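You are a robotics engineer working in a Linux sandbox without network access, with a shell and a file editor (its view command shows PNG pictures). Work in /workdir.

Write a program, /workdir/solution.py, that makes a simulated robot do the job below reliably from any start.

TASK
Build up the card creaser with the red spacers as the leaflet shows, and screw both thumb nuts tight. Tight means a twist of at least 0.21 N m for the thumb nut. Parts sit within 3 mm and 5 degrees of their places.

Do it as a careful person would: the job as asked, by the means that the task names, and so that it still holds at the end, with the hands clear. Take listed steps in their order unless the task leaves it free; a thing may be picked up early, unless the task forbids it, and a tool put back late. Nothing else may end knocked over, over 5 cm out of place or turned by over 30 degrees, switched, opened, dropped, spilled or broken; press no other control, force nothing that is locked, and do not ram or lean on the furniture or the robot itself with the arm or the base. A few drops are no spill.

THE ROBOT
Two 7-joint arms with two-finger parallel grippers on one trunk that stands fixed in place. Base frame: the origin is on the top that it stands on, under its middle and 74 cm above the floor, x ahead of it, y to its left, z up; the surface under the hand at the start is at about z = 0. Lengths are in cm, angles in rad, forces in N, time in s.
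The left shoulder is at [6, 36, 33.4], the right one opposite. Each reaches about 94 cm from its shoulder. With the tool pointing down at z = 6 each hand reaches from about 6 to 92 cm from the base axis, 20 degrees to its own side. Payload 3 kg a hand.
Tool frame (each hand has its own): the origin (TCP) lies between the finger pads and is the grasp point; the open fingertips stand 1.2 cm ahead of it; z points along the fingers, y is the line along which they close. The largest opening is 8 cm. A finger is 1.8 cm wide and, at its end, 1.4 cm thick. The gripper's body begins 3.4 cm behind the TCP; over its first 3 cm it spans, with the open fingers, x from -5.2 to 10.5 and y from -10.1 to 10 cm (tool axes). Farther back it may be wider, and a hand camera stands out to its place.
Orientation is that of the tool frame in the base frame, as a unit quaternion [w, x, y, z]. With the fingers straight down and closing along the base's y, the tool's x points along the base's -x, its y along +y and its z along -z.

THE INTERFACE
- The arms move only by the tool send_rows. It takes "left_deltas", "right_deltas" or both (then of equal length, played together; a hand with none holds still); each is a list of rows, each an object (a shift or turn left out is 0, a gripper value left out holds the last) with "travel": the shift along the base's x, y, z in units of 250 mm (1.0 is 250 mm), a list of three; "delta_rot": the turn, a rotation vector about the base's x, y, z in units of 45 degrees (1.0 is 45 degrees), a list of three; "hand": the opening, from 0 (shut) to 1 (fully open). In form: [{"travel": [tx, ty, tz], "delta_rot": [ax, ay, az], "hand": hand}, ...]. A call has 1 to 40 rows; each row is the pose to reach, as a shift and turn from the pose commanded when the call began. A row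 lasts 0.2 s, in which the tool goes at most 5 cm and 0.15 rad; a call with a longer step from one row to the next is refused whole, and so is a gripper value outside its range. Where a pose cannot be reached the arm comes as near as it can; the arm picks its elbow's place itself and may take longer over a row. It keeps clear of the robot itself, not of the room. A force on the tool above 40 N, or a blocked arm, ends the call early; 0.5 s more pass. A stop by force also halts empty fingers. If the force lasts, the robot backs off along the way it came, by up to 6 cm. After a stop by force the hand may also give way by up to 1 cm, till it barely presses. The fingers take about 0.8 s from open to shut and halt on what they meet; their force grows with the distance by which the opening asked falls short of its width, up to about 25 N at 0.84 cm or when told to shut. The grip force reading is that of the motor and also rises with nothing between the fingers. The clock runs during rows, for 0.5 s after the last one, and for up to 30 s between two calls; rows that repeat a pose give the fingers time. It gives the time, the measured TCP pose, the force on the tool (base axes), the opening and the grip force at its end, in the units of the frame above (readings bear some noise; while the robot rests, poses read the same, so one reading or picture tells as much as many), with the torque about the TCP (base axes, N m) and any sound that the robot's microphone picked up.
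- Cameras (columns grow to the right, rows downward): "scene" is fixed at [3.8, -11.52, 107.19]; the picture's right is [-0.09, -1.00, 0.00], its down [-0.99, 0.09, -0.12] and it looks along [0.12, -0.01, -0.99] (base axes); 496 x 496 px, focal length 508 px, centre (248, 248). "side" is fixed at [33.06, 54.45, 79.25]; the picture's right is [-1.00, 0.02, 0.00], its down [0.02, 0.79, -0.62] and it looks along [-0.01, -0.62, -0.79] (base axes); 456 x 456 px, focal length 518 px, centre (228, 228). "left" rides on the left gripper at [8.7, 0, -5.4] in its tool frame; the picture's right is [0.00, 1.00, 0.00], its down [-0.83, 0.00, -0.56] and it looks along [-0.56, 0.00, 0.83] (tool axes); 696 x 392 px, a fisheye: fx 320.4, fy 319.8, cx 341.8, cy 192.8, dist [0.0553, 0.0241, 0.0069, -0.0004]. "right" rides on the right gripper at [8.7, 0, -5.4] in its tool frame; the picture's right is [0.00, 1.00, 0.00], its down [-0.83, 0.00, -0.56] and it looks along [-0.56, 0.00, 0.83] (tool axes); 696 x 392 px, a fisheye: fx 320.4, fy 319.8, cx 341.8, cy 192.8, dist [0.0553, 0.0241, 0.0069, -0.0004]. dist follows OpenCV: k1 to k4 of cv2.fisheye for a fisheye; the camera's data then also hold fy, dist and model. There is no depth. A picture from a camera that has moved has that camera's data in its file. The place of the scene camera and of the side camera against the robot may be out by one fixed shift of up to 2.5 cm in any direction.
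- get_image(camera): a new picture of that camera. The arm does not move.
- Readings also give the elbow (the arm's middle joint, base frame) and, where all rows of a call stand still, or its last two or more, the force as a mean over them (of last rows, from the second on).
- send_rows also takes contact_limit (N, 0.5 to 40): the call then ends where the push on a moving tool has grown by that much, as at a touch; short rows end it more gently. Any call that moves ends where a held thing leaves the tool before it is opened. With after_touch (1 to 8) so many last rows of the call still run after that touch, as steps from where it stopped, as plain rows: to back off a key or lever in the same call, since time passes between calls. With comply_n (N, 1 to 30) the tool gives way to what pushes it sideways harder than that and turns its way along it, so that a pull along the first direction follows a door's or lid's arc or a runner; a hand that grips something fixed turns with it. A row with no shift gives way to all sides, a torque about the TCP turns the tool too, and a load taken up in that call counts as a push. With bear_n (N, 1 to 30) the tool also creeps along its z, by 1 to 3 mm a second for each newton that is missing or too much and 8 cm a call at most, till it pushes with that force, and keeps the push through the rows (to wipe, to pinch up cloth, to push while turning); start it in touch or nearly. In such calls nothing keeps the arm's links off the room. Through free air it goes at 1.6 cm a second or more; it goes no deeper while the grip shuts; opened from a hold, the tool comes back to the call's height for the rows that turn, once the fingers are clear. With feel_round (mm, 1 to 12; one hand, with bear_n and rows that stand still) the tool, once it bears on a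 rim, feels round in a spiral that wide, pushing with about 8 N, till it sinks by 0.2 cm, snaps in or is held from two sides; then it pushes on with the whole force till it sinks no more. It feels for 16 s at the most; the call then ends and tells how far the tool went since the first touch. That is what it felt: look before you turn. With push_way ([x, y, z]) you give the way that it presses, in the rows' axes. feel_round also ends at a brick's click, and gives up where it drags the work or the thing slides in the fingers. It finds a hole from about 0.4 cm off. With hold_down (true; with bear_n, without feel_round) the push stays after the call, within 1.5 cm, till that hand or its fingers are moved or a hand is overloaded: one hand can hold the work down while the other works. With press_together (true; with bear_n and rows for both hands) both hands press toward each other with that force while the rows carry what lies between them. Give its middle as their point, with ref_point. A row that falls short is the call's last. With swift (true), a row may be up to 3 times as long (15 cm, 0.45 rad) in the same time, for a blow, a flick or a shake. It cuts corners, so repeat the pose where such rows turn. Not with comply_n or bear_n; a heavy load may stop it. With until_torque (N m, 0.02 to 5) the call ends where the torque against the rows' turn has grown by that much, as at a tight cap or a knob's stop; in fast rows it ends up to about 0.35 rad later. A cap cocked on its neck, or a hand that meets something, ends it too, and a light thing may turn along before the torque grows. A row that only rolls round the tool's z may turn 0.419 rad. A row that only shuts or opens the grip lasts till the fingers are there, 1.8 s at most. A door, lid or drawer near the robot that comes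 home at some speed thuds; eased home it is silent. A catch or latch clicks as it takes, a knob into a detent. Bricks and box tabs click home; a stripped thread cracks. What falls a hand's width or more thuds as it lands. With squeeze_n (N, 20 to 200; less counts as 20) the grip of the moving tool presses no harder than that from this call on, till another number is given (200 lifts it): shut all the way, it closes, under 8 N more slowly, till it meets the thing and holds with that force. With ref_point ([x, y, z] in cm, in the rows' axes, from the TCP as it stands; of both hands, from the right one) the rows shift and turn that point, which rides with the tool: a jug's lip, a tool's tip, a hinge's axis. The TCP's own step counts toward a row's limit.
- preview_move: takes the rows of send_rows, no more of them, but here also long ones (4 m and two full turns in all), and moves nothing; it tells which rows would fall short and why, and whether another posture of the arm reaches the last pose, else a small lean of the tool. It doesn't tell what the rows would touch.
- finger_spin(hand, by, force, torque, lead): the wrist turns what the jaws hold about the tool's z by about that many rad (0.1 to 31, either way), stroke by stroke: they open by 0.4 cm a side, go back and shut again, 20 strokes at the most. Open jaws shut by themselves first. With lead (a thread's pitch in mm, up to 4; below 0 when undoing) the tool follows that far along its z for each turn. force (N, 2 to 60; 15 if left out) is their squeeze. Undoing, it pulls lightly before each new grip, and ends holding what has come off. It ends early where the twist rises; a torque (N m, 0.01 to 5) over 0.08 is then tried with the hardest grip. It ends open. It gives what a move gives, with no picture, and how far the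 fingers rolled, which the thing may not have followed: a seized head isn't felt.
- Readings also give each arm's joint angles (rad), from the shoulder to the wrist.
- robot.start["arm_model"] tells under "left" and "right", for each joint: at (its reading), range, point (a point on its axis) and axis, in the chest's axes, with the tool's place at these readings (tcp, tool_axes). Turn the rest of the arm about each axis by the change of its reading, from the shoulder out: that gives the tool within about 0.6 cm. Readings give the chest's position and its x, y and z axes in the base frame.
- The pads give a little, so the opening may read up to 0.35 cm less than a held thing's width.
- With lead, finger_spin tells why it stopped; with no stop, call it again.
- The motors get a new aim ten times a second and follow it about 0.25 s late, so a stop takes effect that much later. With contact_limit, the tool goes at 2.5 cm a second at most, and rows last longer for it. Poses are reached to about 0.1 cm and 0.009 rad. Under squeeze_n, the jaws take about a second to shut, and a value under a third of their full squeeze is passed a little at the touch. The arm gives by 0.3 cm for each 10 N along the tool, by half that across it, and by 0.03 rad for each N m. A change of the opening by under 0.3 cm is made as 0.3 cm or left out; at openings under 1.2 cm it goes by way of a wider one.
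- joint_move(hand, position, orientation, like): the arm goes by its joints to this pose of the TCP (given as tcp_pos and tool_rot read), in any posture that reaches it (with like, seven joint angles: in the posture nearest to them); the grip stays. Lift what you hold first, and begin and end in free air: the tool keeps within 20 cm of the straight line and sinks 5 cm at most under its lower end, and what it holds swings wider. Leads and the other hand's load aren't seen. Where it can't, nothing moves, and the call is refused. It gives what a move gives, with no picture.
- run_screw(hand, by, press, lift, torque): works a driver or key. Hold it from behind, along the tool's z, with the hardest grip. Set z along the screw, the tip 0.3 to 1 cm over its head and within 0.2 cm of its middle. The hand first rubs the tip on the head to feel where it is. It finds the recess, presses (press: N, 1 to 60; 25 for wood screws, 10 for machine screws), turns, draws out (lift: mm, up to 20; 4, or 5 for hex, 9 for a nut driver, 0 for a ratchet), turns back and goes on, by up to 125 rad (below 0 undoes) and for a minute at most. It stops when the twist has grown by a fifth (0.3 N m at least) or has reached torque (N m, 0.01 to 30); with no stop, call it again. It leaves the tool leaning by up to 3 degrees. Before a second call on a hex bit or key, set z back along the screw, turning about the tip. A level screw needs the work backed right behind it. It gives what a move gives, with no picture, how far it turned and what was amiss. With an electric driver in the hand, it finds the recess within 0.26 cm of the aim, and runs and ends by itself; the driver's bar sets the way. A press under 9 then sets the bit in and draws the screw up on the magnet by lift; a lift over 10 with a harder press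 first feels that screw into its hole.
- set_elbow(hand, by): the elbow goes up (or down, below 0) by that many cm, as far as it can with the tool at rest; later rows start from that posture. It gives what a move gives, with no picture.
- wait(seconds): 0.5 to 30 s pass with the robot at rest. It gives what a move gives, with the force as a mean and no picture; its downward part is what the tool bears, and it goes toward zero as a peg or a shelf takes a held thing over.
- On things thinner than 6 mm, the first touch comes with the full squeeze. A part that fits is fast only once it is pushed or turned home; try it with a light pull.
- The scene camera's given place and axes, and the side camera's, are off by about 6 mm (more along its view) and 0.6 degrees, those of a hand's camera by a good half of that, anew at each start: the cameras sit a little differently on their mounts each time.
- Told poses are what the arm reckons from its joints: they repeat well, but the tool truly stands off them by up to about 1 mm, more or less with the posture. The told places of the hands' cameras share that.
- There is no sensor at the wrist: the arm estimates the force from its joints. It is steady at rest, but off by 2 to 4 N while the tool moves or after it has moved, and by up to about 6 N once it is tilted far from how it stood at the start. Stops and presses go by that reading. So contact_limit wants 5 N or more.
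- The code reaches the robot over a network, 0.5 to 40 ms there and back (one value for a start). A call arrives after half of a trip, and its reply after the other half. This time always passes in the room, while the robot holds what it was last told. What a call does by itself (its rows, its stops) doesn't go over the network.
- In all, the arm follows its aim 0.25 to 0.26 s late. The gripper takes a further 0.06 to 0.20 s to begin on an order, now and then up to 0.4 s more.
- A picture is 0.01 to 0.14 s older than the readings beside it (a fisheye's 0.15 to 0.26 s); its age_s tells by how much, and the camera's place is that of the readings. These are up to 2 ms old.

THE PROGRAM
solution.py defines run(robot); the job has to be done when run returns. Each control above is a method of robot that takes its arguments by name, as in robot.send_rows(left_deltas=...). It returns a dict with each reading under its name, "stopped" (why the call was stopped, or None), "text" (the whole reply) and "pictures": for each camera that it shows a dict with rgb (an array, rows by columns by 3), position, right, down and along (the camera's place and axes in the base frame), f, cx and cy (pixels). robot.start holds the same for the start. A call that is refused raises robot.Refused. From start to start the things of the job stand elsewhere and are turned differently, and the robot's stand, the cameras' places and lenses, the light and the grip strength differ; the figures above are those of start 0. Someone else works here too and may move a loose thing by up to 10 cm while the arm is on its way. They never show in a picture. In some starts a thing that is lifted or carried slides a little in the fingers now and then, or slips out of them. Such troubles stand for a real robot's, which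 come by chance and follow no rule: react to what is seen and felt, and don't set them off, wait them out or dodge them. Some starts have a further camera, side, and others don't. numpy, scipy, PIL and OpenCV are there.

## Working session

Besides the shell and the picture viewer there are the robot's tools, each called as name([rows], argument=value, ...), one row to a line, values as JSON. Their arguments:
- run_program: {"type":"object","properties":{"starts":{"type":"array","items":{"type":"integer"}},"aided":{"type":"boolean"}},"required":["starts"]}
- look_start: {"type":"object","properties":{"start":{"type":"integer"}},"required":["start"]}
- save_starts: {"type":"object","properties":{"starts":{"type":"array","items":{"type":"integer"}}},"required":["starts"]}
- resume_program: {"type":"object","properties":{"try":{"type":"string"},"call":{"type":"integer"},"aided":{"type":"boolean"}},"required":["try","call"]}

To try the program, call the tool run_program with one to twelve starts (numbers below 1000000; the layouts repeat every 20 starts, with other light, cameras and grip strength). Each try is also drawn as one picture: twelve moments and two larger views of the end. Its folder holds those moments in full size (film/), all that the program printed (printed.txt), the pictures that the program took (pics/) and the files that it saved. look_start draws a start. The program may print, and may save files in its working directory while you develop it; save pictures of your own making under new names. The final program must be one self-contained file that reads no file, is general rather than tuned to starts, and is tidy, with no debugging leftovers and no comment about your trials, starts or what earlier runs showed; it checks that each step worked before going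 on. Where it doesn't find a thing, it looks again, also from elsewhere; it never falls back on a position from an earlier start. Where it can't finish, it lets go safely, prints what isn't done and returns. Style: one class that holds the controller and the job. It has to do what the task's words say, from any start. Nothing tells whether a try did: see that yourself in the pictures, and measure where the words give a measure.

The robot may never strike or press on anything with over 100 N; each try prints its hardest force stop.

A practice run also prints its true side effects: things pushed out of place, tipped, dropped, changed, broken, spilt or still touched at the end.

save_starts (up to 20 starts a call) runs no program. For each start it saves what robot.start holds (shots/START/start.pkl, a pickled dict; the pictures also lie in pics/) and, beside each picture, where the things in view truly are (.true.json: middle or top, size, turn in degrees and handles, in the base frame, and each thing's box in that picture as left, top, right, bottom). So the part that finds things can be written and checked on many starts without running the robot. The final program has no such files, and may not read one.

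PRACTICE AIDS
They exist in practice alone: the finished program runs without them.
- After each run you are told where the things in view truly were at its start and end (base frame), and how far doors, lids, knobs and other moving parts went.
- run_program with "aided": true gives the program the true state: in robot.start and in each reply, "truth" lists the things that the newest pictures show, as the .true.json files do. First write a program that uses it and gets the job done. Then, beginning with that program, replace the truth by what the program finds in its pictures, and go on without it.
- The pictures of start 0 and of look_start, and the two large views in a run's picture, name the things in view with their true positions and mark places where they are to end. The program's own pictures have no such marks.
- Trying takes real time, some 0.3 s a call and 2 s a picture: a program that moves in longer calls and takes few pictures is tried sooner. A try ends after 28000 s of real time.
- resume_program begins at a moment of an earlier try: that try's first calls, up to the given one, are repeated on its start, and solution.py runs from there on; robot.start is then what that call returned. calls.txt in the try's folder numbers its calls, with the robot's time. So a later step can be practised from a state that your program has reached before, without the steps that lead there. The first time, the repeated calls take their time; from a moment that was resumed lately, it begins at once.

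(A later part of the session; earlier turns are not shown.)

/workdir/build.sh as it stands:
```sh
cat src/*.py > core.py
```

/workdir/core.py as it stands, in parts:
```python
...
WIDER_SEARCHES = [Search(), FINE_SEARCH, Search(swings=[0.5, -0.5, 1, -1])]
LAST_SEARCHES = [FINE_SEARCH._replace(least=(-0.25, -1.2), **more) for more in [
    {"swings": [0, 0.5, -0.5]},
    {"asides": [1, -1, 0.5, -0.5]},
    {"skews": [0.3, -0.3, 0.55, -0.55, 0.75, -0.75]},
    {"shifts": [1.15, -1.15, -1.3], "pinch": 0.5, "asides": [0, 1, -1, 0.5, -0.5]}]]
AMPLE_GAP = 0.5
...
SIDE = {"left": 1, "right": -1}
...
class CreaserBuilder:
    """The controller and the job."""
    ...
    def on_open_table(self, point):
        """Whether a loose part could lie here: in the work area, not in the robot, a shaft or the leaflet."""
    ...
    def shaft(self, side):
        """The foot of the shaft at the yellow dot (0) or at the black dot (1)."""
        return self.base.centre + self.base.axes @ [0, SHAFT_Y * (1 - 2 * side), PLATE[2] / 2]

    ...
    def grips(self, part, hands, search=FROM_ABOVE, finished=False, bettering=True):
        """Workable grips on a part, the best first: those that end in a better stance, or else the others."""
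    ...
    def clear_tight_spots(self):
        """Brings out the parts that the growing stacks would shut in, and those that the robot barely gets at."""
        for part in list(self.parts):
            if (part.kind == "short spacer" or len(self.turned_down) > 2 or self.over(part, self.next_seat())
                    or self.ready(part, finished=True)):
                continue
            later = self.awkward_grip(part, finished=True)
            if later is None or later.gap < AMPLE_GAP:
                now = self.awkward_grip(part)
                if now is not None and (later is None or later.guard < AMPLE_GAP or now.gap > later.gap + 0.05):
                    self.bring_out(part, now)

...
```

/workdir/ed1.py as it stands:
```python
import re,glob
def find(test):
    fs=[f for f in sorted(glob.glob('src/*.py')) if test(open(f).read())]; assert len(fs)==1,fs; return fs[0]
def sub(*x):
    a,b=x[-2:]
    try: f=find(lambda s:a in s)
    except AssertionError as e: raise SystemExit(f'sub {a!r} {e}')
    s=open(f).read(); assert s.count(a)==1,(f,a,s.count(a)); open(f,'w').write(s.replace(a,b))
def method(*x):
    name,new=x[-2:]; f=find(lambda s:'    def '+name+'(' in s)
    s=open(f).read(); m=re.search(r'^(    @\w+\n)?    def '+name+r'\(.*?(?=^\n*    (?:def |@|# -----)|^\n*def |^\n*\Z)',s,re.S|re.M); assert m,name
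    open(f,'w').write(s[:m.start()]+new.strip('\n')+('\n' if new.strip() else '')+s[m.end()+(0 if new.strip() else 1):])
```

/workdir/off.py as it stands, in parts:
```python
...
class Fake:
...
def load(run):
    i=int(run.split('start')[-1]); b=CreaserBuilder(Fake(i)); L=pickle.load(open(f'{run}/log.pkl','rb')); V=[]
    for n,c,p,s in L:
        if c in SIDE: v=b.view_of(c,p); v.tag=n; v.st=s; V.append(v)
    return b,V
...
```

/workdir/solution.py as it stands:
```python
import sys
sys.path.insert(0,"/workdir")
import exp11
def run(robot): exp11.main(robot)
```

```bash
cd /workdir; export OMP_NUM_THREADS=1; cat > t54.py <<'E'
from off import *
n_all=0
for n in range(50):
    run,P,snap,T=pickle.load(open(f'surv/{n}.pkl','rb')); b=CreaserBuilder(Fake(int(run.split('start')[-1]))); vars(b).update(snap)
    for t in T:
        c=np.array(t['centre'],float)
        if min(np.linalg.norm((c-b.shaft(s))[:2]) for s in(0,1))<1 or np.linalg.norm((c-b.base.centre)[:2])<1: continue
        n_all+=1
        if not b.on_open_table(c): print(n,t['name'],c,(c-b.leaflet.foot)@b.leaflet.axes)
print(n_all)
S=pickle.load(open('snaps.pkl','rb'))
for i in S:
    b=CreaserBuilder(Fake(i)); vars(b).update(S[i])
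    for p in b.parts:
        d=(p.centre-b.leaflet.foot)@b.leaflet.axes
        if d[0]>-4: print(i,p.kind,d[:2],b.on_open_table(p.centre))
b=CreaserBuilder(Fake(13)); vars(b).update(S[13]); b.granted=lambda g:True
print([(p.kind,p.centre[:2]) for p in b.parts if p.centre[1]<-10])
p=[p for p in b.parts if p.kind=='collar' and p.centre[1]<-29][0]
for drop in(0,1):
    if drop: b.parts=[q for q in b.parts if q.kind!='spacer']
    for s in WIDER_SEARCHES+LAST_SEARCHES: print(drop,[(g.hand,np.degrees([g.yaw,g.tilt]),g.opening,round(g.gap,2),round(g.guard,2)) for g in b.grips(p,SIDE,s,True)[:2]])
E
python t54.py; grep -h "PICK collar \[ 17" runs/03[45]*/trace.txt
```

```text
562
18 wheel [-3.51 27.51] True
2 spacer [ -3.83 -21.48] True
9 wheel [-3.27 36.75] True
9 spacer [  2.76 -27.97] True
8 nut [-3.92 32.14] True
5 roller [ -2.15 -33.23] True
1 nut [-0.6  30.06] True
1 wheel [-1.78 47.48] True
[('spacer', array([ 23.02, -20.07])), ('short spacer', array([ 25.04, -25.1 ])), ('roller', array([ 42.09, -11.89])), ('collar', array([ 17.32, -30.05])), ('collar', array([  8.18, -15.31]))]
0 []
0 []
0 []
0 []
0 [('right', array([22.5, 48. ]), 8.0, np.float64(0.02), np.float64(0.53)), ('right', array([22.5, 48. ]), 8.0, np.float64(0.02), np.float64(0.13))]
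0 []
0 [('right', array([22.5, 45. ]), 8.0, np.float64(-0.06), np.float64(0.57)), ('right', array([ 0., 48.]), 8.0, np.float64(-0.18), np.float64(0.1))]
1 []
1 [('right', array([60., 48.]), 3.8, np.float64(0.42), np.float64(0.47)), ('right', array([60., 51.]), 3.8, np.float64(0.51), np.float64(0.59))]
1 []
1 [('right', array([60., 48.]), 3.8, np.float64(0.42), np.float64(0.47)), ('right', array([60., 51.]), 3.8, np.float64(0.51), np.float64(0.59))]
1 [('right', array([67.5, 45. ]), 5.9, np.float64(0.45), np.float64(0.79)), ('right', array([67.5, 45. ]), 5.9, np.float64(0.51), np.float64(0.9))]
1 []
1 [('right', array([ 7.5, 48. ]), 3.8, np.float64(0.21), np.float64(0.82)), ('right', array([60., 45.]), 3.8, np.float64(0.29), np.float64(0.29))]
[510 t834 r712] PICK collar [ 17.32 -30.02   0.6 ] right [60. 48.] gap 0.4 guard 0.5 up 1.0
[657 t985 r923] PICK collar [ 17.19 -30.     0.6 ] right [60. 48.] gap 0.4 guard 0.4 up 1.0
[547 t768 r723] PICK collar [ 17.29 -30.     0.6 ] right [60. 48.] gap 0.4 guard 0.5 up 1.0
[587 t807 r775] PICK collar [ 17.31 -30.04   0.6 ] right [60. 48.] gap 0.4 guard 0.5 up 1.0
```

```bash
cd /workdir; export OMP_NUM_THREADS=1; cat > ed28.py <<'E'
from ed1 import *
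sub("later is None or later.guard < AMPLE_GAP or","later is None or later.guard <= later.gap or")
E
python ed28.py; sh build.sh; awk 'length>120' core.py; cp devwrap.py solution.py; cat solution.py; sed -n 50,95p core.py
```

```text
import sys; sys.path.insert(0,'/workdir')
import dev
def run(robot): dev.main(robot)

# The gripper as boxes in the tool frame (x, y, z from and to): palm, motor, camera, camera stalk.
HAND_BOXES = np.array([[-2.2, 2.2, -10.2, 10.2, -10.5, -3.4], [-5.2, -2.0, -1.9, 1.9, -8.0, -4.1],
                       [6.6, 10.7, -1.9, 1.9, -7.6, -3.3], [2.0, 8.0, -0.8, 0.8, -10.0, -5.5]])
CORNERS = np.array([corner for box in HAND_BOXES for corner in product(*box.reshape(3, 2))])
PAD = Record(ahead=1.2, half_width=0.9)
# How far down a part's side the pads must reach: on a creasing wheel, past its ridge.
LEAST_BITE, WHEEL_BITE = 0.55, 1.05
# A finger's thickness, with the stretch of the tool's z over which it holds.
FINGER = [(1.4, -0.7, 1.2), (2.0, -2.0, -0.7), (2.6, -3.4, -2.0)]
# How much wider than a part the jaws open, how wide at most, and how far off its width they may read when shut.
JAW_PLAY, WIDEST, WIDTH_SLACK = 1.0, 8.0, 0.65
BRIDGE_HOLDS = [0, -1.5, 1.5, -3, 3]
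# How far a fit may shift and turn a part: about the axes of the tool that holds it, and when it has fallen.
IN_PADS = [0.2, 0.05, 0.2, 0, 0.1, 0]
ANY_POSE = [0.3, 0.3, 0.3, 0.2, 0.2, 0.2]
APPROACH = 7.0
# How far the robot keeps a hand off the foot and the column of its own arm and of the other one.
OWN_GUARD, OTHER_GUARD = (2.0, 1.8), (2.8, 4.2)
# What a search for a grip goes through: the tool's leans and number of headings, its shifts off a round part's middle
# and above the table, the elbow's swings, the jaws' offsets to one side and their skews against the bridge. pinch is
# how far short of a round part's widest place the pads may end, least the room to spare toward things and guards.
Search = namedtuple("Search", "tilts headings shifts lifts swings asides skews pinch least",
                    defaults=(np.radians([0, -20, -10, 12, 24, 35, 45]), 24, [0], [0], [0], [0], [0], 0, (0, 0)))
FROM_ABOVE = Search(tilts=[0.0], least=(0, 0.6))
FINE_SEARCH = Search(tilts=np.radians([0, -24, -21, -18, -14, -10, -5, 8, 16, 24, 32, 40, 45, 48, 51, 60]), headings=48,
                     shifts=[0, 0.45, -0.45, 0.7], lifts=[0, 0.25, 0.5], least=(0, -0.6))
WIDER_SEARCHES = [Search(), FINE_SEARCH, Search(swings=[0.5, -0.5, 1, -1])]
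LAST_SEARCHES = [FINE_SEARCH._replace(least=(-0.25, -1.2), **more) for more in [
    {"swings": [0, 0.5, -0.5]},
    {"asides": [1, -1, 0.5, -0.5]},
    {"skews": [0.3, -0.3, 0.55, -0.55, 0.75, -0.75]},
    {"shifts": [1.15, -1.15, -1.3], "pinch": 0.5, "asides": [0, 1, -1, 0.5, -0.5]}]]
AMPLE_GAP = 0.5
# The leans in which the tool sets a part down, and how far a part may lean then and still come to rest as meant.
RELEASE_TILTS, SAFE_LEAN = np.radians(np.arange(-27, 56)), np.radians(19)
# The ways in which a part can rest, the best first. Only a nut has a wrong way up: its thread does not catch then.
STANDING, LYING, UPSIDE_DOWN = range(3)
SIDE = {"left": 1, "right": -1}
UP = np.array([0.0, 0.0, 1.0])

# Poses of the left hand (x, y, z, yaw and tilt in degrees); the right hand takes their mirror images.
PARK = (37, 44, 46, 0, 0)
OPEN_AIR = (32, 8, 30, 0, 0)
LOOKOUTS = [(36, 24, 34, 0, 20), (26, 6, 34, -180, 10), (20, -8, 34, -90, 20)]
MORE_LOOKOUTS = [(13, -9, 34, -90, 10), (42, 2, 36, 0, 25), (40, 40, 34, -180, 5)]
```

run_program(starts=[173,174,143,144,145,146,149,152,156,157,167,160])

```text
start 173: the program ran to its end; ended at 1356 s after 718 calls; force stops 0; side effects: none; picture: runs/041_start173/film.png
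truly, at the start (base frame, cm): steel collar middle [12.0, 12.5, 0.6], turned -158.0 degrees; creasing wheel middle [40.6, 28.5, 0.8], turned 156.0 degrees; long spacer middle [15.9, 29.7, 2.4], turned -74.0 degrees; creasing wheel middle [32.6, 45.0, 0.8], turned -46.0 degrees; steel collar middle [26.9, 26.7, 0.6], turned 81.0 degrees; rubber roller middle [35.8, 15.7, 0.8], turned 153.0 degrees; long spacer middle [23.0, -20.0, 2.4], turned -11.0 degrees; rubber roller middle [42.0, -11.8, 0.8], turned 137.0 degrees; steel collar middle [8.2, -15.2, 0.6], turned -95.0 degrees; shaft bridge middle [31.4, 0.4, 0.5], turned -105.0 degrees; thumb nut middle [42.6, -0.6, 0.9], turned 144.0 degrees; thumb nut middle [12.7, -3.3, 0.9], turned -162.0 degrees; short spacer middle [25.0, 39.0, 1.6], turned -90.0 degrees; creaser leaflet middle [57.0, 17.5, 13.3], turned -87.0 degrees; short spacer middle [25.0, -25.0, 1.6], turned -90.0 degrees
truly, at the end (base frame, cm): steel collar middle [23.5, 9.9, 2.0], turned 112.0 degrees; creasing wheel middle [23.5, 9.8, 3.4], turned -130.0 degrees; long spacer middle [23.5, 4.1, 6.6], turned 106.0 degrees; creasing wheel middle [23.5, 9.8, 9.8], turned 179.0 degrees; steel collar middle [23.5, 9.8, 11.2], turned 110.0 degrees; steel collar middle [23.5, 4.1, 11.2], turned 140.0 degrees; rubber roller middle [23.5, 4.1, 3.4], turned 174.0 degrees; long spacer middle [23.5, 9.9, 6.6], turned 65.0 degrees; rubber roller middle [23.5, 4.1, 9.8], turned 136.0 degrees; steel collar middle [23.5, 4.2, 2.0], turned -108.0 degrees; shaft bridge middle [23.5, 7.0, 12.4], turned -90.0 degrees; thumb nut middle [23.5, 9.9, 13.8], turned 113.0 degrees; thumb nut middle [23.5, 4.2, 13.8], turned -46.0 degrees
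[718] The creaser is built and both nuts are tight.
real 1044 s

start 174: the program ran to its end; ended at 1217 s after 669 calls; force stops 0; side effects: none; picture: runs/041_start174/film.png
truly, at the start (base frame, cm): steel collar middle [21.3, -26.9, 0.6], turned 158.0 degrees; creasing wheel middle [24.3, 4.5, 0.8], turned -173.0 degrees; long spacer middle [43.0, 11.3, 2.4], turned 13.0 degrees; creasing wheel middle [31.2, 27.9, 0.8], turned -84.0 degrees; steel collar middle [33.8, -37.0, 0.6], turned 173.0 degrees; steel collar middle [12.2, -21.1, 0.6], turned 70.0 degrees; rubber roller middle [24.2, -34.9, 0.8], turned 44.0 degrees; long spacer middle [35.9, -29.6, 2.4], turned -125.0 degrees; rubber roller middle [36.2, -6.6, 0.8], turned 119.0 degrees; steel collar middle [4.6, -15.5, 0.6], turned -50.0 degrees; shaft bridge middle [33.8, -45.0, 0.5], turned -133.0 degrees; thumb nut middle [29.6, 15.0, 0.9], turned 92.0 degrees; thumb nut middle [11.7, -5.2, 0.9], turned -159.0 degrees; creaser leaflet middle [57.8, -13.7, 13.3], turned -92.0 degrees; short spacer middle [25.0, -45.0, 1.6], turned -90.0 degrees
truly, at the end (base frame, cm): steel collar middle [23.5, -10.2, 11.2], turned 9.0 degrees; creasing wheel middle [23.5, -10.1, 3.4], turned -173.0 degrees; long spacer middle [23.5, -15.9, 6.6], turned -3.0 degrees; creasing wheel middle [23.5, -10.1, 9.8], turned -129.0 degrees; steel collar middle [23.5, -15.8, 2.0], turned -67.0 degrees; steel collar middle [23.5, -10.1, 2.0], turned 11.0 degrees; rubber roller middle [23.5, -15.9, 9.8], turned 29.0 degrees; long spacer middle [23.5, -10.1, 6.6], turned -109.0 degrees; rubber roller middle [23.5, -15.8, 3.4], turned 134.0 degrees; steel collar middle [23.5, -15.9, 11.2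], turned -35.0 degrees; shaft bridge middle [23.5, -13.0, 12.4], turned -90.0 degrees; thumb nut middle [23.5, -10.1, 13.8], turned -22.0 degrees; thumb nut middle [23.5, -15.8, 13.8], turned 0.0 degrees
[669] The creaser is built and both nuts are tight.
real 935 s

start 143: the program ran to its end; ended at 1150 s after 635 calls; force stops 0; side effects: none; picture: runs/041_start143/film.png
truly, at the start (base frame, cm): steel collar middle [41.3, 19.4, 0.6], turned -127.0 degrees; creasing wheel middle [27.6, 32.1, 0.8], turned 101.0 degrees; long spacer middle [36.0, 33.4, 2.4], turned -144.0 degrees; creasing wheel middle [7.7, 13.4, 0.8], turned 117.0 degrees; steel collar middle [30.7, 15.4, 0.6], turned 135.0 degrees; steel collar middle [12.9, 6.1, 0.6], turned -104.0 degrees; rubber roller middle [41.7, -9.9, 0.8], turned -161.0 degrees; long spacer middle [31.6, -24.6, 2.4], turned -59.0 degrees; rubber roller middle [42.8, -22.6, 0.8], turned -51.0 degrees; steel collar middle [32.1, -11.8, 0.6], turned 39.0 degrees; shaft bridge middle [42.1, 1.7, 0.5], turned -63.0 degrees; thumb nut middle [28.6, -1.9, 0.9], turned -93.0 degrees; thumb nut middle [31.5, 23.9, 0.9], turned 13.0 degrees; creaser leaflet middle [58.7, 12.9, 13.3], turned -92.0 degrees
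truly, at the end (base frame, cm): steel collar middle [23.5, 9.9, 11.2], turned -68.0 degrees; creasing wheel middle [23.5, 9.8, 9.8], turned 162.0 degrees; long spacer middle [23.5, 4.2, 6.6], turned -144.0 degrees; creasing wheel middle [23.5, 9.8, 3.4], turned -111.0 degrees; steel collar middle [23.5, 9.9, 2.0], turned -129.0 degrees; steel collar middle [23.5, 4.1, 2.0], turned 125.0 degrees; rubber roller middle [23.5, 4.1, 3.4], turned -134.0 degrees; long spacer middle [23.5, 9.8, 6.6], turned -29.0 degrees; rubber roller middle [23.5, 4.1, 9.8], turned -51.0 degrees; steel collar middle [23.5, 4.1, 11.2], turned 39.0 degrees; shaft bridge middle [23.6, 7.0, 12.4], turned -90.0 degrees; thumb nut middle [23.5, 4.2, 13.8], turned 126.0 degrees; thumb nut middle [23.5, 9.9, 13.8], turned -100.0 degrees
[635] The creaser is built and both nuts are tight.
real 881 s

start 144: the program ran to its end; ended at 1253 s after 673 calls; force stops 0; side effects: none; picture: runs/041_start144/film.png
truly, at the start (base frame, cm): steel collar middle [29.0, -31.4, 0.6], turned 141.0 degrees; creasing wheel middle [35.0, -0.3, 0.8], turned 174.0 degrees; long spacer middle [23.6, 12.2, 2.4], turned -92.0 degrees; creasing wheel middle [23.2, 27.0, 0.8], turned -29.0 degrees; steel collar middle [46.4, 20.1, 0.6], turned -54.0 degrees; steel collar middle [29.5, -25.2, 0.6], turned -76.0 degrees; rubber roller middle [7.4, -19.3, 0.8], turned -79.0 degrees; long spacer middle [33.4, -43.1, 2.4], turned 23.0 degrees; rubber roller middle [17.3, -28.8, 0.8], turned -8.0 degrees; steel collar middle [14.0, -4.8, 0.6], turned 123.0 degrees; shaft bridge middle [48.6, -40.3, 0.5], turned -44.0 degrees; thumb nut middle [40.0, -25.4, 0.9], turned -5.0 degrees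; thumb nut middle [32.2, 9.0, 0.9], turned 46.0 degrees; creaser leaflet middle [57.4, -10.8, 13.3], turned -89.0 degrees; short spacer middle [25.0, 19.0, 1.6], turned -90.0 degrees
truly, at the end (base frame, cm): steel collar middle [23.5, -10.1, 11.2], turned 139.0 degrees; creasing wheel middle [23.5, -10.2, 3.4], turned 174.0 degrees; long spacer middle [23.5, -10.1, 6.6], turned -76.0 degrees; creasing wheel middle [23.5, -10.1, 9.8], turned 31.0 degrees; steel collar middle [23.5, -15.9, 2.0], turned -84.0 degrees; steel collar middle [23.5, -10.1, 2.0], turned -63.0 degrees; rubber roller middle [23.5, -15.9, 9.8], turned -108.0 degrees; long spacer middle [23.5, -15.9, 6.6], turned 142.0 degrees; rubber roller middle [23.5, -15.9, 3.4], turned 60.0 degrees; steel collar middle [23.5, -15.9, 11.2], turned 47.0 degrees; shaft bridge middle [23.5, -13.0, 12.4], turned 90.0 degrees; thumb nut middle [23.5, -15.9, 13.8], turned -158.0 degrees; thumb nut middle [23.5, -10.2, 13.8], turned -63.0 degrees
[673] The creaser is built and both nuts are tight.
real 931 s

start 145: the program ran to its end; ended at 1074 s after 565 calls; force stops 0; side effects: none; picture: runs/041_start145/film.png
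truly, at the start (base frame, cm): steel collar middle [29.7, 8.5, 0.6], turned -47.0 degrees; creasing wheel middle [11.3, 5.5, 0.8], turned 179.0 degrees; long spacer middle [38.8, 28.8, 2.4], turned 48.0 degrees; creasing wheel middle [32.1, 31.4, 0.8], turned 177.0 degrees; steel collar middle [32.8, 3.1, 0.6], turned 173.0 degrees; steel collar middle [23.8, -20.5, 0.6], turned -41.0 degrees; rubber roller middle [32.3, -29.3, 0.8], turned -72.0 degrees; long spacer middle [22.2, -29.2, 2.4], turned 98.0 degrees; rubber roller middle [47.4, -32.4, 0.8], turned 121.0 degrees; steel collar middle [30.5, -5.3, 0.6], turned -132.0 degrees; shaft bridge middle [33.2, -16.5, 0.5], turned -75.0 degrees; thumb nut middle [41.9, -2.0, 0.9], turned -176.0 degrees; thumb nut middle [15.0, -19.7, 0.9], turned 105.0 degrees; creaser leaflet middle [57.2, 1.2, 13.3], turned -87.0 degrees
truly, at the end (base frame, cm): steel collar middle [23.5, -0.1, 11.2], turned 28.0 degrees; creasing wheel middle [23.5, -0.1, 9.8], turned -136.0 degrees; long spacer middle [23.5, -0.2, 6.6], turned 33.0 degrees; creasing wheel middle [23.5, -0.1, 3.4], turned -108.0 degrees; steel collar middle [23.5, -0.2, 2.0], turned -158.0 degrees; steel collar middle [23.5, -5.9, 11.2], turned -11.0 degrees; rubber roller middle [23.5, -5.8, 3.4], turned -26.0 degrees; long spacer middle [23.5, -5.9, 6.6], turned 7.0 degrees; rubber roller middle [23.5, -5.8, 9.8], turned 166.0 degrees; steel collar middle [23.5, -5.8, 2.0], turned -60.0 degrees; shaft bridge middle [23.5, -2.9, 12.4], turned -90.0 degrees; thumb nut middle [23.5, -0.1, 13.8], turned 164.0 degrees; thumb nut middle [23.5, -5.8, 13.8], turned -48.0 degrees
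[565] The creaser is built and both nuts are tight.
real 805 s

start 146: the program ran to its end; ended at 1070 s after 546 calls; force stops 0; side effects: none; picture: runs/041_start146/film.png
truly, at the start (base frame, cm): steel collar middle [42.9, 9.3, 0.6], turned -168.0 degrees; creasing wheel middle [10.5, 1.2, 0.8], turned 166.0 degrees; long spacer middle [27.3, 23.1, 2.4], turned -35.0 degrees; creasing wheel middle [39.8, 23.6, 0.8], turned 141.0 degrees; steel collar middle [15.9, -16.5, 0.6], turned -104.0 degrees; steel collar middle [32.7, -22.3, 0.6], turned -99.0 degrees; rubber roller middle [26.0, -26.4, 0.8], turned -96.0 degrees; long spacer middle [22.4, -14.1, 2.4], turned 49.0 degrees; rubber roller middle [39.7, -27.5, 0.8], turned -161.0 degrees; steel collar middle [32.2, -15.9, 0.6], turned -160.0 degrees; shaft bridge middle [37.3, 3.3, 0.5], turned -176.0 degrees; thumb nut middle [17.9, 18.1, 0.9], turned 1.0 degrees; thumb nut middle [35.9, -43.8, 0.9], turned 119.0 degrees; creaser leaflet middle [58.6, 8.4, 13.3], turned -88.0 degrees; short spacer middle [25.0, -35.0, 1.6], turned -90.0 degrees
truly, at the end (base frame, cm): steel collar middle [23.5, -0.1, 11.2], turned 117.0 degrees; creasing wheel middle [23.5, -0.2, 3.4], turned 113.0 degrees; long spacer middle [23.5, -5.8, 6.6], turned -49.0 degrees; creasing wheel middle [23.5, -0.1, 9.8], turned -174.0 degrees; steel collar middle [23.5, -5.9, 2.0], turned -74.0 degrees; steel collar middle [23.5, -5.9, 11.2], turned -84.0 degrees; rubber roller middle [23.5, -5.8, 9.8], turned -96.0 degrees; long spacer middle [23.5, -0.2, 6.6], turned 95.0 degrees; rubber roller middle [23.5, -5.9, 3.4], turned -162.0 degrees; steel collar middle [23.5, -0.2, 2.0], turned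 -115.0 degrees; shaft bridge middle [23.5, -3.1, 12.4], turned -90.0 degrees; thumb nut middle [23.5, -0.2, 13.8], turned -107.0 degrees; thumb nut middle [23.5, -5.9, 13.8], turned 117.0 degrees
[546] The creaser is built and both nuts are tight.
real 787 s

start 149: the program ran to its end; ended at 1153 s after 581 calls; force stops 0; side effects: none; picture: runs/041_start149/film.png
truly, at the start (base frame, cm): steel collar middle [29.9, -17.4, 0.6], turned -40.0 degrees; creasing wheel middle [19.9, 17.4, 0.8], turned -87.0 degrees; long spacer middle [20.9, 9.7, 2.4], turned -143.0 degrees; creasing wheel middle [45.8, 32.0, 0.8], turned -175.0 degrees; steel collar middle [32.6, 10.4, 0.6], turned -128.0 degrees; steel collar middle [35.0, -9.2, 0.6], turned 79.0 degrees; rubber roller middle [37.1, -31.5, 0.8], turned 13.0 degrees; long spacer middle [49.6, -33.0, 2.4], turned -20.0 degrees; rubber roller middle [13.2, -16.4, 0.8], turned 96.0 degrees; steel collar middle [14.3, 2.6, 0.6], turned 81.0 degrees; shaft bridge middle [40.4, 21.1, 0.5], turned -135.0 degrees; thumb nut middle [21.5, -28.5, 0.9], turned 68.0 degrees; thumb nut middle [40.9, -18.2, 0.9], turned 103.0 degrees; short spacer middle [25.0, -35.0, 1.6], turned -90.0 degrees; creaser leaflet middle [57.0, -5.6, 13.3], turned -92.0 degrees
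truly, at the end (base frame, cm): steel collar middle [23.5, -5.9, 11.2], turned -25.0 degrees; creasing wheel middle [23.5, -0.2, 3.4], turned -136.0 degrees; long spacer middle [23.5, -0.2, 6.6], turned 171.0 degrees; creasing wheel middle [23.5, -0.2, 9.8], turned -175.0 degrees; steel collar middle [23.5, -0.1, 11.2], turned -128.0 degrees; steel collar middle [23.5, -5.9, 2.0], turned -76.0 degrees; rubber roller middle [23.5, -5.9, 9.8], turned 23.0 degrees; long spacer middle [23.5, -5.9, 6.6], turned -4.0 degrees; rubber roller middle [23.5, -5.9, 3.4], turned 128.0 degrees; steel collar middle [23.5, -0.2, 2.0], turned 141.0 degrees; shaft bridge middle [23.5, -3.0, 12.4], turned -90.0 degrees; thumb nut middle [23.5, -5.9, 13.8], turned -52.0 degrees; thumb nut middle [23.5, -0.2, 13.8], turned 89.0 degrees
[141] Setback: the collar slipped out of the fingers.
[581] The creaser is built and both nuts are tight.
real 960 s

start 152: the program ran to its end; ended at 1154 s after 589 calls; force stops 1, the hardest at 40 N; side effects: none; picture: runs/041_start152/film.png
truly, at the start (base frame, cm): steel collar middle [20.4, 13.6, 0.6], turned -108.0 degrees; creasing wheel middle [45.2, 28.6, 0.8], turned 157.0 degrees; long spacer middle [34.2, 37.7, 2.4], turned -20.0 degrees; creasing wheel middle [28.5, 17.9, 0.8], turned 143.0 degrees; steel collar middle [39.8, 8.3, 0.6], turned 57.0 degrees; steel collar middle [19.3, -38.5, 0.6], turned 30.0 degrees; rubber roller middle [31.4, -16.3, 0.8], turned -139.0 degrees; long spacer middle [31.1, -26.8, 2.4], turned -49.0 degrees; rubber roller middle [20.6, -22.7, 0.8], turned 123.0 degrees; steel collar middle [31.5, -4.7, 0.6], turned 155.0 degrees; shaft bridge middle [40.5, -0.6,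 0.5], turned -76.0 degrees; thumb nut middle [11.9, 3.1, 0.9], turned -150.0 degrees; thumb nut middle [16.7, -11.1, 0.9], turned 98.0 degrees; creaser leaflet middle [58.7, -2.5, 13.3], turned -90.0 degrees
truly, at the end (base frame, cm): steel collar middle [23.5, -0.1, 2.0], turned -124.0 degrees; creasing wheel middle [23.5, -0.1, 9.8], turned 112.0 degrees; long spacer middle [23.5, -5.8, 6.6], turned -34.0 degrees; creasing wheel middle [23.5, -0.2, 3.4], turned 128.0 degrees; steel collar middle [23.5, -0.1, 11.2], turned 14.0 degrees; steel collar middle [23.5, -5.9, 11.2], turned -121.0 degrees; rubber roller middle [23.5, -5.8, 3.4], turned -124.0 degrees; long spacer middle [23.5, -0.2, 6.6], turned -34.0 degrees; rubber roller middle [23.5, -5.9, 9.8], turned 137.0 degrees; steel collar middle [23.5, -5.8, 2.0], turned 143.0 degrees; shaft bridge middle [23.4, -2.9, 12.4], turned -90.0 degrees; thumb nut middle [23.5, -5.9, 13.8], turned 156.0 degrees; thumb nut middle [23.5, -0.2, 13.8], turned 91.0 degrees
[75] Setback: the collar is no longer where it was.
[589] The creaser is built and both nuts are tight.
real 945 s

start 156: the program ran to its end; ended at 1156 s after 621 calls; force stops 0; side effects: none; picture: runs/041_start156/film.png
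truly, at the start (base frame, cm): steel collar middle [11.4, 22.4, 0.6], turned -65.0 degrees; creasing wheel middle [40.7, 17.9, 0.8], turned -73.0 degrees; long spacer middle [20.4, 26.4, 2.4], turned -163.0 degrees; creasing wheel middle [31.3, 22.0, 0.8], turned -84.0 degrees; steel collar middle [41.6, -14.0, 0.6], turned 32.0 degrees; steel collar middle [39.4, -6.7, 0.6], turned -105.0 degrees; rubber roller middle [25.2, -21.4, 0.8], turned -138.0 degrees; long spacer middle [32.3, -26.1, 2.4], turned 89.0 degrees; rubber roller middle [12.6, -4.3, 0.8], turned -56.0 degrees; steel collar middle [27.2, 10.3, 0.6], turned 153.0 degrees; shaft bridge middle [8.6, -12.3, 0.5], turned 10.0 degrees; thumb nut middle [35.9, -13.9, 0.9], turned 34.0 degrees; thumb nut middle [34.0, -19.4, 0.9], turned 98.0 degrees; creaser leaflet middle [57.9, 1.6, 13.3], turned -96.0 degrees
truly, at the end (base frame, cm): steel collar middle [23.5, -5.8, 11.2], turned -19.0 degrees; creasing wheel middle [23.5, -0.1, 9.8], turned -118.0 degrees; long spacer middle [23.5, -5.9, 6.6], turned 59.0 degrees; creasing wheel middle [23.5, -0.1, 3.4], turned -100.0 degrees; steel collar middle [23.5, -0.1, 11.2], turned 107.0 degrees; steel collar middle [23.5, -5.8, 2.0], turned -45.0 degrees; rubber roller middle [23.5, -5.8, 3.4], turned -161.0 degrees; long spacer middle [23.5, -0.1, 6.6], turned 105.0 degrees; rubber roller middle [23.5, -5.8, 9.8], turned -164.0 degrees; steel collar middle [23.5, -0.1, 2.0], turned 134.0 degrees; shaft bridge middle [23.5, -3.0, 12.4], turned -90.0 degrees; thumb nut middle [23.5, -0.1, 13.8], turned -58.0 degrees; thumb nut middle [23.5, -5.8, 13.8], turned 20.0 degrees
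[165] Setback: the roller is not between the fingers.
[621] The creaser is built and both nuts are tight.
real 930 s

start 157: the program ran to its end; ended at 1379 s after 696 calls; force stops 0; side effects: none; picture: runs/041_start157/film.png
truly, at the start (base frame, cm): steel collar middle [29.7, 9.7, 0.6], turned -66.0 degrees; creasing wheel middle [11.9, -10.0, 0.8], turned 84.0 degrees; long spacer middle [20.6, 14.6, 2.4], turned 45.0 degrees; creasing wheel middle [34.6, 18.5, 0.8], turned 124.0 degrees; steel collar middle [31.6, -15.2, 0.6], turned -82.0 degrees; steel collar middle [36.2, -24.1, 0.6], turned 118.0 degrees; rubber roller middle [35.1, -46.8, 0.8], turned 178.0 degrees; long spacer middle [41.1, -18.2, 2.4], turned -58.0 degrees; rubber roller middle [34.3, 1.6, 0.8], turned 150.0 degrees; steel collar middle [37.3, 11.1, 0.6], turned -91.0 degrees; shaft bridge middle [8.1, 10.3, 0.5], turned 104.0 degrees; thumb nut middle [41.8, -12.2, 0.9], turned -120.0 degrees; thumb nut middle [3.5, -10.7, 0.9], turned 110.0 degrees; creaser leaflet middle [56.4, -5.1, 13.3], turned -91.0 degrees
truly, at the end (base frame, cm): steel collar middle [23.5, -0.1, 2.0], turned -80.0 degrees; creasing wheel middle [23.5, -0.2, 9.8], turned 15.0 degrees; long spacer middle [23.5, -0.1, 6.6], turned 28.0 degrees; creasing wheel middle [23.5, -0.2, 3.4], turned 151.0 degrees; steel collar middle [23.5, -5.8, 2.0], turned -84.0 degrees; steel collar middle [23.5, -5.9, 11.2], turned 134.0 degrees; rubber roller middle [23.5, -5.9, 9.8], turned -77.0 degrees; long spacer middle [23.5, -5.8, 6.6], turned 2.0 degrees; rubber roller middle [23.5, -5.9, 3.4], turned -180.0 degrees; steel collar middle [23.5, -0.1, 11.2], turned -136.0 degrees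; shaft bridge middle [23.5, -3.0, 12.4], turned -90.0 degrees; thumb nut middle [23.5, -0.1, 13.8], turned -140.0 degrees; thumb nut middle [23.5, -5.8, 13.8], turned -151.0 degrees
[110] Setback: the collar is not between the fingers.
[179] Setback: the wheel slipped out of the fingers.
[273] Setback: the spacer slipped out of the fingers.
[696] The creaser is built and both nuts are tight.
real 1130 s

start 167: the program ran to its end; ended at 1452 s after 759 calls; force stops 0; side effects: none; picture: runs/041_start167/film.png
truly, at the start (base frame, cm): steel collar middle [35.2, 0.4, 0.6], turned 132.0 degrees; creasing wheel middle [7.5, 23.0, 0.8], turned 152.0 degrees; long spacer middle [28.5, 34.3, 2.4], turned 3.0 degrees; creasing wheel middle [22.6, 16.7, 0.8], turned 154.0 degrees; steel collar middle [38.2, 25.6, 0.6], turned 30.0 degrees; steel collar middle [37.1, -8.3, 0.6], turned 160.0 degrees; rubber roller middle [5.9, -13.0, 0.8], turned -68.0 degrees; long spacer middle [40.9, -44.5, 2.4], turned 70.0 degrees; rubber roller middle [10.6, -0.3, 0.8], turned 140.0 degrees; steel collar middle [41.9, -17.8, 0.6], turned 115.0 degrees; shaft bridge middle [33.2, -26.0, 0.5], turned 127.0 degrees; thumb nut middle [36.0, -13.8, 0.9], turned -5.0 degrees; thumb nut middle [15.2, -25.4, 0.9], turned 73.0 degrees; creaser leaflet middle [57.0, -7.3, 13.3], turned -89.0 degrees; short spacer middle [25.0, -35.0, 1.6], turned -90.0 degrees
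truly, at the end (base frame, cm): steel collar middle [23.5, -0.1, 2.0], turned 101.0 degrees; creasing wheel middle [23.5, -0.2, 9.8], turned -158.0 degrees; long spacer middle [23.5, -5.8, 6.6], turned -148.0 degrees; creasing wheel middle [23.5, -0.1, 3.4], turned 138.0 degrees; steel collar middle [23.5, -5.8, 11.2], turned 29.0 degrees; steel collar middle [23.5, -5.8, 2.0], turned -103.0 degrees; rubber roller middle [23.5, -5.9, 9.8], turned 100.0 degrees; long spacer middle [23.5, -0.2, 6.6], turned 147.0 degrees; rubber roller middle [23.5, -5.8, 3.4], turned 65.0 degrees; steel collar middle [23.5, -0.2, 11.2], turned -168.0 degrees; shaft bridge middle [23.5, -2.9, 12.4], turned 90.0 degrees; thumb nut middle [23.5, -0.1, 13.8], turned -103.0 degrees; thumb nut middle [23.5, -5.8, 13.8], turned 144.0 degrees
[111] Setback: the right hand cannot get down to [ 8. 23.  2.].
[159] Setback: the collar slipped out of the fingers.
[394] Setback: the wheel slipped out of the fingers.
[491] Setback: the roller slipped out of the fingers.
[759] The creaser is built and both nuts are tight.
real 1232 s

start 160: the program ran to its end; ended at 1107 s after 607 calls; force stops 0; side effects: none; picture: runs/041_start160/film.png
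truly, at the start (base frame, cm): steel collar middle [15.7, 0.8, 0.6], turned 99.0 degrees; creasing wheel middle [17.5, 22.4, 0.8], turned 59.0 degrees; long spacer middle [38.2, 26.4, 2.4], turned -80.0 degrees; creasing wheel middle [32.6, 14.6, 0.8], turned -110.0 degrees; steel collar middle [33.4, -7.5, 0.6], turned 88.0 degrees; steel collar middle [25.2, 13.5, 0.6], turned 100.0 degrees; rubber roller middle [40.4, -9.9, 0.8], turned -103.0 degrees; long spacer middle [29.6, -45.8, 2.4], turned 34.0 degrees; rubber roller middle [30.6, -14.4, 0.8], turned 89.0 degrees; steel collar middle [9.5, -24.1, 0.6], turned -140.0 degrees; shaft bridge middle [35.4, -23.8, 0.5], turned 29.0 degrees; thumb nut middle [13.7, -14.2, 0.9], turned -9.0 degrees; thumb nut middle [33.0, -36.5, 0.9], turned -2.0 degrees; creaser leaflet middle [57.2, -10.5, 13.3], turned -90.0 degrees
truly, at the end (base frame, cm): steel collar middle [23.5, -5.9, 2.0], turned -97.0 degrees; creasing wheel middle [23.5, -0.2, 9.8], turned 74.0 degrees; long spacer middle [23.5, -0.1, 6.6], turned -78.0 degrees; creasing wheel middle [23.5, -0.1, 3.4], turned -98.0 degrees; steel collar middle [23.5, -0.1, 2.0], turned 57.0 degrees; steel collar middle [23.5, -0.1, 11.2], turned 71.0 degrees; rubber roller middle [23.5, -5.9, 9.8], turned -44.0 degrees; long spacer middle [23.5, -5.8, 6.6], turned -147.0 degrees; rubber roller middle [23.5, -5.9, 3.4], turned 105.0 degrees; steel collar middle [23.5, -5.9, 11.2], turned 47.0 degrees; shaft bridge middle [23.5, -3.0, 12.4], turned 90.0 degrees; thumb nut middle [23.5, -0.2, 13.8], turned -83.0 degrees; thumb nut middle [23.5, -5.9, 13.8], turned -49.0 degrees
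[607] The creaser is built and both nuts are tight.
real 863 s
```

```bash
cd /workdir; grep -n STOP runs/041_start152/trace.txt; wc -l core.py; ls runs | tail -20
```

```text
133:[488 t696 r625]     send_rows STOP stopped in row 10 (left hand): the force on the tool changed by as muc [23.49 -0.19 15.33] [0.1, -2.0, 0.7]  open 2.66
134:[490 t700 r628]     send_rows STOP stopped in row 6 (left hand): the force on the tool changed by as much [23.46 -0.18 15.32] [-0.2, -0.9, 0.3]  open 2.66
136:[491 t763 r664]     finger_spin STOP None [23.54 -0.15 14.85] [0.7, -1.5, 0.0] 17.802 open 4.21
137:[492 t831 r707]     finger_spin STOP the twist at the wrist rose to the torque asked for [23.51 -0.12 14.52] [1.0, -1.2, 0.3] 14.242 open 4.18
138:[505 t868 r738]     finger_spin STOP the force on the tool passed its limit at 40 N (the readings are from  [23.64 -0.21 14.55] [0.6, -1.7, 1.0] 1.1 open 2.74
139:[506 t889 r753]     finger_spin STOP the twist at the wrist rose to the torque asked for [23.61 -0.25 14.5 ] [1.2, -2.7, 1.0] 0.297 open 4.28
158:[562 t958 r813]     send_rows STOP stopped in row 10 (right hand): the force on the tool changed by as mu [23.47 -5.9  15.95] [0.5, -0.9, 0.0]  open 2.63
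159:[564 t962 r816]     send_rows STOP stopped in row 6 (right hand): the force on the tool changed by as muc [23.44 -5.9  15.93] [-1.4, 0.8, 0.6]  open 2.63
161:[565 t1026 r856]     finger_spin STOP None [23.48 -5.85 15.41] [-0.5, 0.3, 1.1] 17.977 open 4.18
162:[566 t1103 r906]     finger_spin STOP the twist at the wrist rose to the torque asked for [23.51 -5.9  14.96] [-1.0, 1.6, -0.2] 13.963 open 4.14
163:[579 t1142 r937]     finger_spin STOP the twist at the wrist rose to the torque asked for [23.51 -5.83 14.45] [-0.5, 1.6, 0.4] 0.017 open 4.25
1483 core.py
036_start159
037_start154
038_start154
039_start12
039_start4
039_start5
039_start9
040_start154
041_start143
041_start144
041_start145
041_start146
041_start149
041_start152
041_start156
041_start157
041_start160
041_start167
041_start173
041_start174
```

```bash
cd /workdir; sed -n 120,175p runs/041_start152/trace.txt | cut -c1-260; echo; cat runs/041_start152/printed.txt | tail -30
```

```text
[453 t653 r591]     fit take [99] [40.43 -0.74  0.47] d [-0.03 -1.23  0.  ] rot [ 0.   0.  -0.4] [0.95]
[453 t653 r591]   held [-0.07 -0.02  0.87] open 2.92
[458 t658 r596]     fit inspect_hold [100] [23.4  -2.92 16.11] d [-0.   -0.58 -0.21] rot [-0.   0.4  0. ] [0.69]
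[458 t658 r596]     seek inspect_hold 100 [23.42 -3.07 16.  ] d [-1.48 -0.42  0.87] rot [ 0.  -0.2 -0. ] [0.92] 0.92
[460 t664 r600]   ON bridge (0, 1) [23.47 -2.8  13.35] err [-0.49 -0.51  0.68]
[468 t672 r606]   SEAT bridge ([-0.6, 0.9, 0.6], [0.74, 0.8], 0.77)
[468 t672 r606] PICK nut [ 16.62 -11.12   0.9 ] left [180.   0.] gap 0.1 guard 6.3 up 1.0
[473 t677 r609]     seek take 103 [ 16.67 -11.07   0.9 ] d [0.55 0.49 0.  ] rot [0. 0. 0.] [0.81] 0.81
[477 t682 r612]     fit take [103, 104] [ 16.7  -11.08   0.93] d [ 0.26 -0.08  0.3 ] rot [0. 0. 0.] [0.82 0.7 ]
[477 t682 r612]     fit take [104] [ 16.75 -11.08   0.96] d [ 0.5  -0.03  0.29] rot [0. 0. 0.] [0.67]
[480 t684 r615]     fit take [105] [ 16.71 -10.99   0.93] d [0.08 0.56 0.  ] rot [0. 0. 0.] [0.71]
[480 t684 r615]   held [ 0.07 -0.03  0.8 ] open 2.7
[486 t693 r622]     fit inspect_hold [106] [23.42 -0.07 16.51] d [-0.   -0.68  0.43] rot [ 0.   0.8 -0. ] [0.84]
[488 t696 r625]     send_rows STOP stopped in row 10 (left hand): the force on the tool changed by as muc [23.49 -0.19 15.33] [0.1, -2.0, 0.7]  open 2.66
[490 t700 r628]     send_rows STOP stopped in row 6 (left hand): the force on the tool changed by as much [23.46 -0.18 15.32] [-0.2, -0.9, 0.3]  open 2.66
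[490 t700 r628]   ON nut (0,) [23.46 -0.18 15.32] err [-0.29 -0.11  7.99]
[491 t763 r664]     finger_spin STOP None [23.54 -0.15 14.85] [0.7, -1.5, 0.0] 17.802 open 4.21
[492 t831 r707]     finger_spin STOP the twist at the wrist rose to the torque asked for [23.51 -0.12 14.52] [1.0, -1.2, 0.3] 14.242 open 4.18
[505 t868 r738]     finger_spin STOP the force on the tool passed its limit at 40 N (the readings are from  [23.64 -0.21 14.55] [0.6, -1.7, 1.0] 1.1 open 2.74
[506 t889 r753]     finger_spin STOP the twist at the wrist rose to the torque asked for [23.61 -0.25 14.5 ] [1.2, -2.7, 1.0] 0.297 open 4.28
[514 t897 r759]   SEAT nut ([0.4, 0.4, 1.1], [0.74, 0.87], 0.81)
[514 t897 r761] PICK nut [11.88  3.08  0.9 ] right [195. -14.] gap 0.7 guard 1.3 up 1.0
[522 t910 r769]     seek take 109 [11.81  3.12  0.9 ] d [-0.76  0.38  0.  ] rot [0. 0. 0.] [0.89] 0.89
[526 t916 r773]     fit take [109, 110] [11.8   3.11  0.89] d [-0.11 -0.05 -0.13] rot [0. 0. 0.] [0.9  0.64]
[526 t916 r773]     fit take [110] [11.96  3.15  0.93] d [1.61 0.42 0.41] rot [0. 0. 0.] [0.73]
[529 t918 r776]     fit take [111] [11.8   3.17  0.89] d [0.13 0.37 0.  ] rot [0. 0. 0.] [0.64]
[529 t918 r776]   held [-0.2  -0.02  1.16] open 2.63
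[532 t921 r779]     fit inspect_hold [112] [13.45  3.64  7.62] d [ 0.   -0.35  0.33] rot [ 0.  -0.5  0. ] [0.78]
[541 t932 r790]     seek set_down 113 [15.42 11.08  0.9 ] d [-0.62 -0.66  0.  ] rot [-0.  0. -0.] [0.89] 0.89
[541 t932 r790]   SETDOWN [15.42 11.08  0.9 ] up 1.0
[541 t932 r790] PICK nut [15.42 11.08  0.9 ] right [90.  0.] gap 0.6 guard 5.4 up 1.0
[547 t941 r796]     seek take 114 [15.49 11.09  0.9 ] d [0.69 0.09 0.  ] rot [0. 0. 0.] [0.75] 0.75
[551 t946 r800]     fit take [114, 115] [15.49 11.11  0.87] d [ 0.02  0.19 -0.33] rot [0. 0. 0.] [0.74 0.73]
[551 t946 r800]     fit take [115] [15.5  11.09  0.88] d [ 0.04 -0.25  0.11] rot [0. 0. 0.] [0.7]
[554 t948 r803]     fit take [116] [15.51 11.11  0.87] d [0.1  0.01 0.  ] rot [0. 0. 0.] [0.75]
[554 t948 r803]   held [-0.04 -0.    0.88] open 2.66
[560 t955 r810]     fit inspect_hold [117] [23.47 -5.88 16.53] d [-0.   -0.06 -0.  ] rot [0.  3.7 0. ] [0.21]
[560 t955 r810]     seek inspect_hold 117 [23.48 -5.9  15.97] d [ 0.21 -0.12  5.54] rot [0.  0.2 0. ] [0.7] 0.7
[562 t958 r813]     send_rows STOP stopped in row 10 (right hand): the force on the tool changed by as mu [23.47 -5.9  15.95] [0.5, -0.9, 0.0]  open 2.63
[564 t962 r816]     send_rows STOP stopped in row 6 (right hand): the force on the tool changed by as muc [23.44 -5.9  15.93] [-1.4, 0.8, 0.6]  open 2.63
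[564 t962 r816]   ON nut (1,) [23.44 -5.9  15.93] err [-0.    0.15  7.78]
[565 t1026 r856]     finger_spin STOP None [23.48 -5.85 15.41] [-0.5, 0.3, 1.1] 17.977 open 4.18
[566 t1103 r906]     finger_spin STOP the twist at the wrist rose to the torque asked for [23.51 -5.9  14.96] [-1.0, 1.6, -0.2] 13.963 open 4.14
[579 t1142 r937]     finger_spin STOP the twist at the wrist rose to the torque asked for [23.51 -5.83 14.45] [-0.5, 1.6, 0.4] 0.017 open 4.25
[587 t1150 r943]   SEAT nut ([0.2, 0.2, 0.9], [0.71, 0.76], 0.74)
[589 t1154 r945] >>> The creaser is built and both nuts are tight.

[75] Setback: the collar is no longer where it was.
[589] The creaser is built and both nuts are tight.
real 945 s
```

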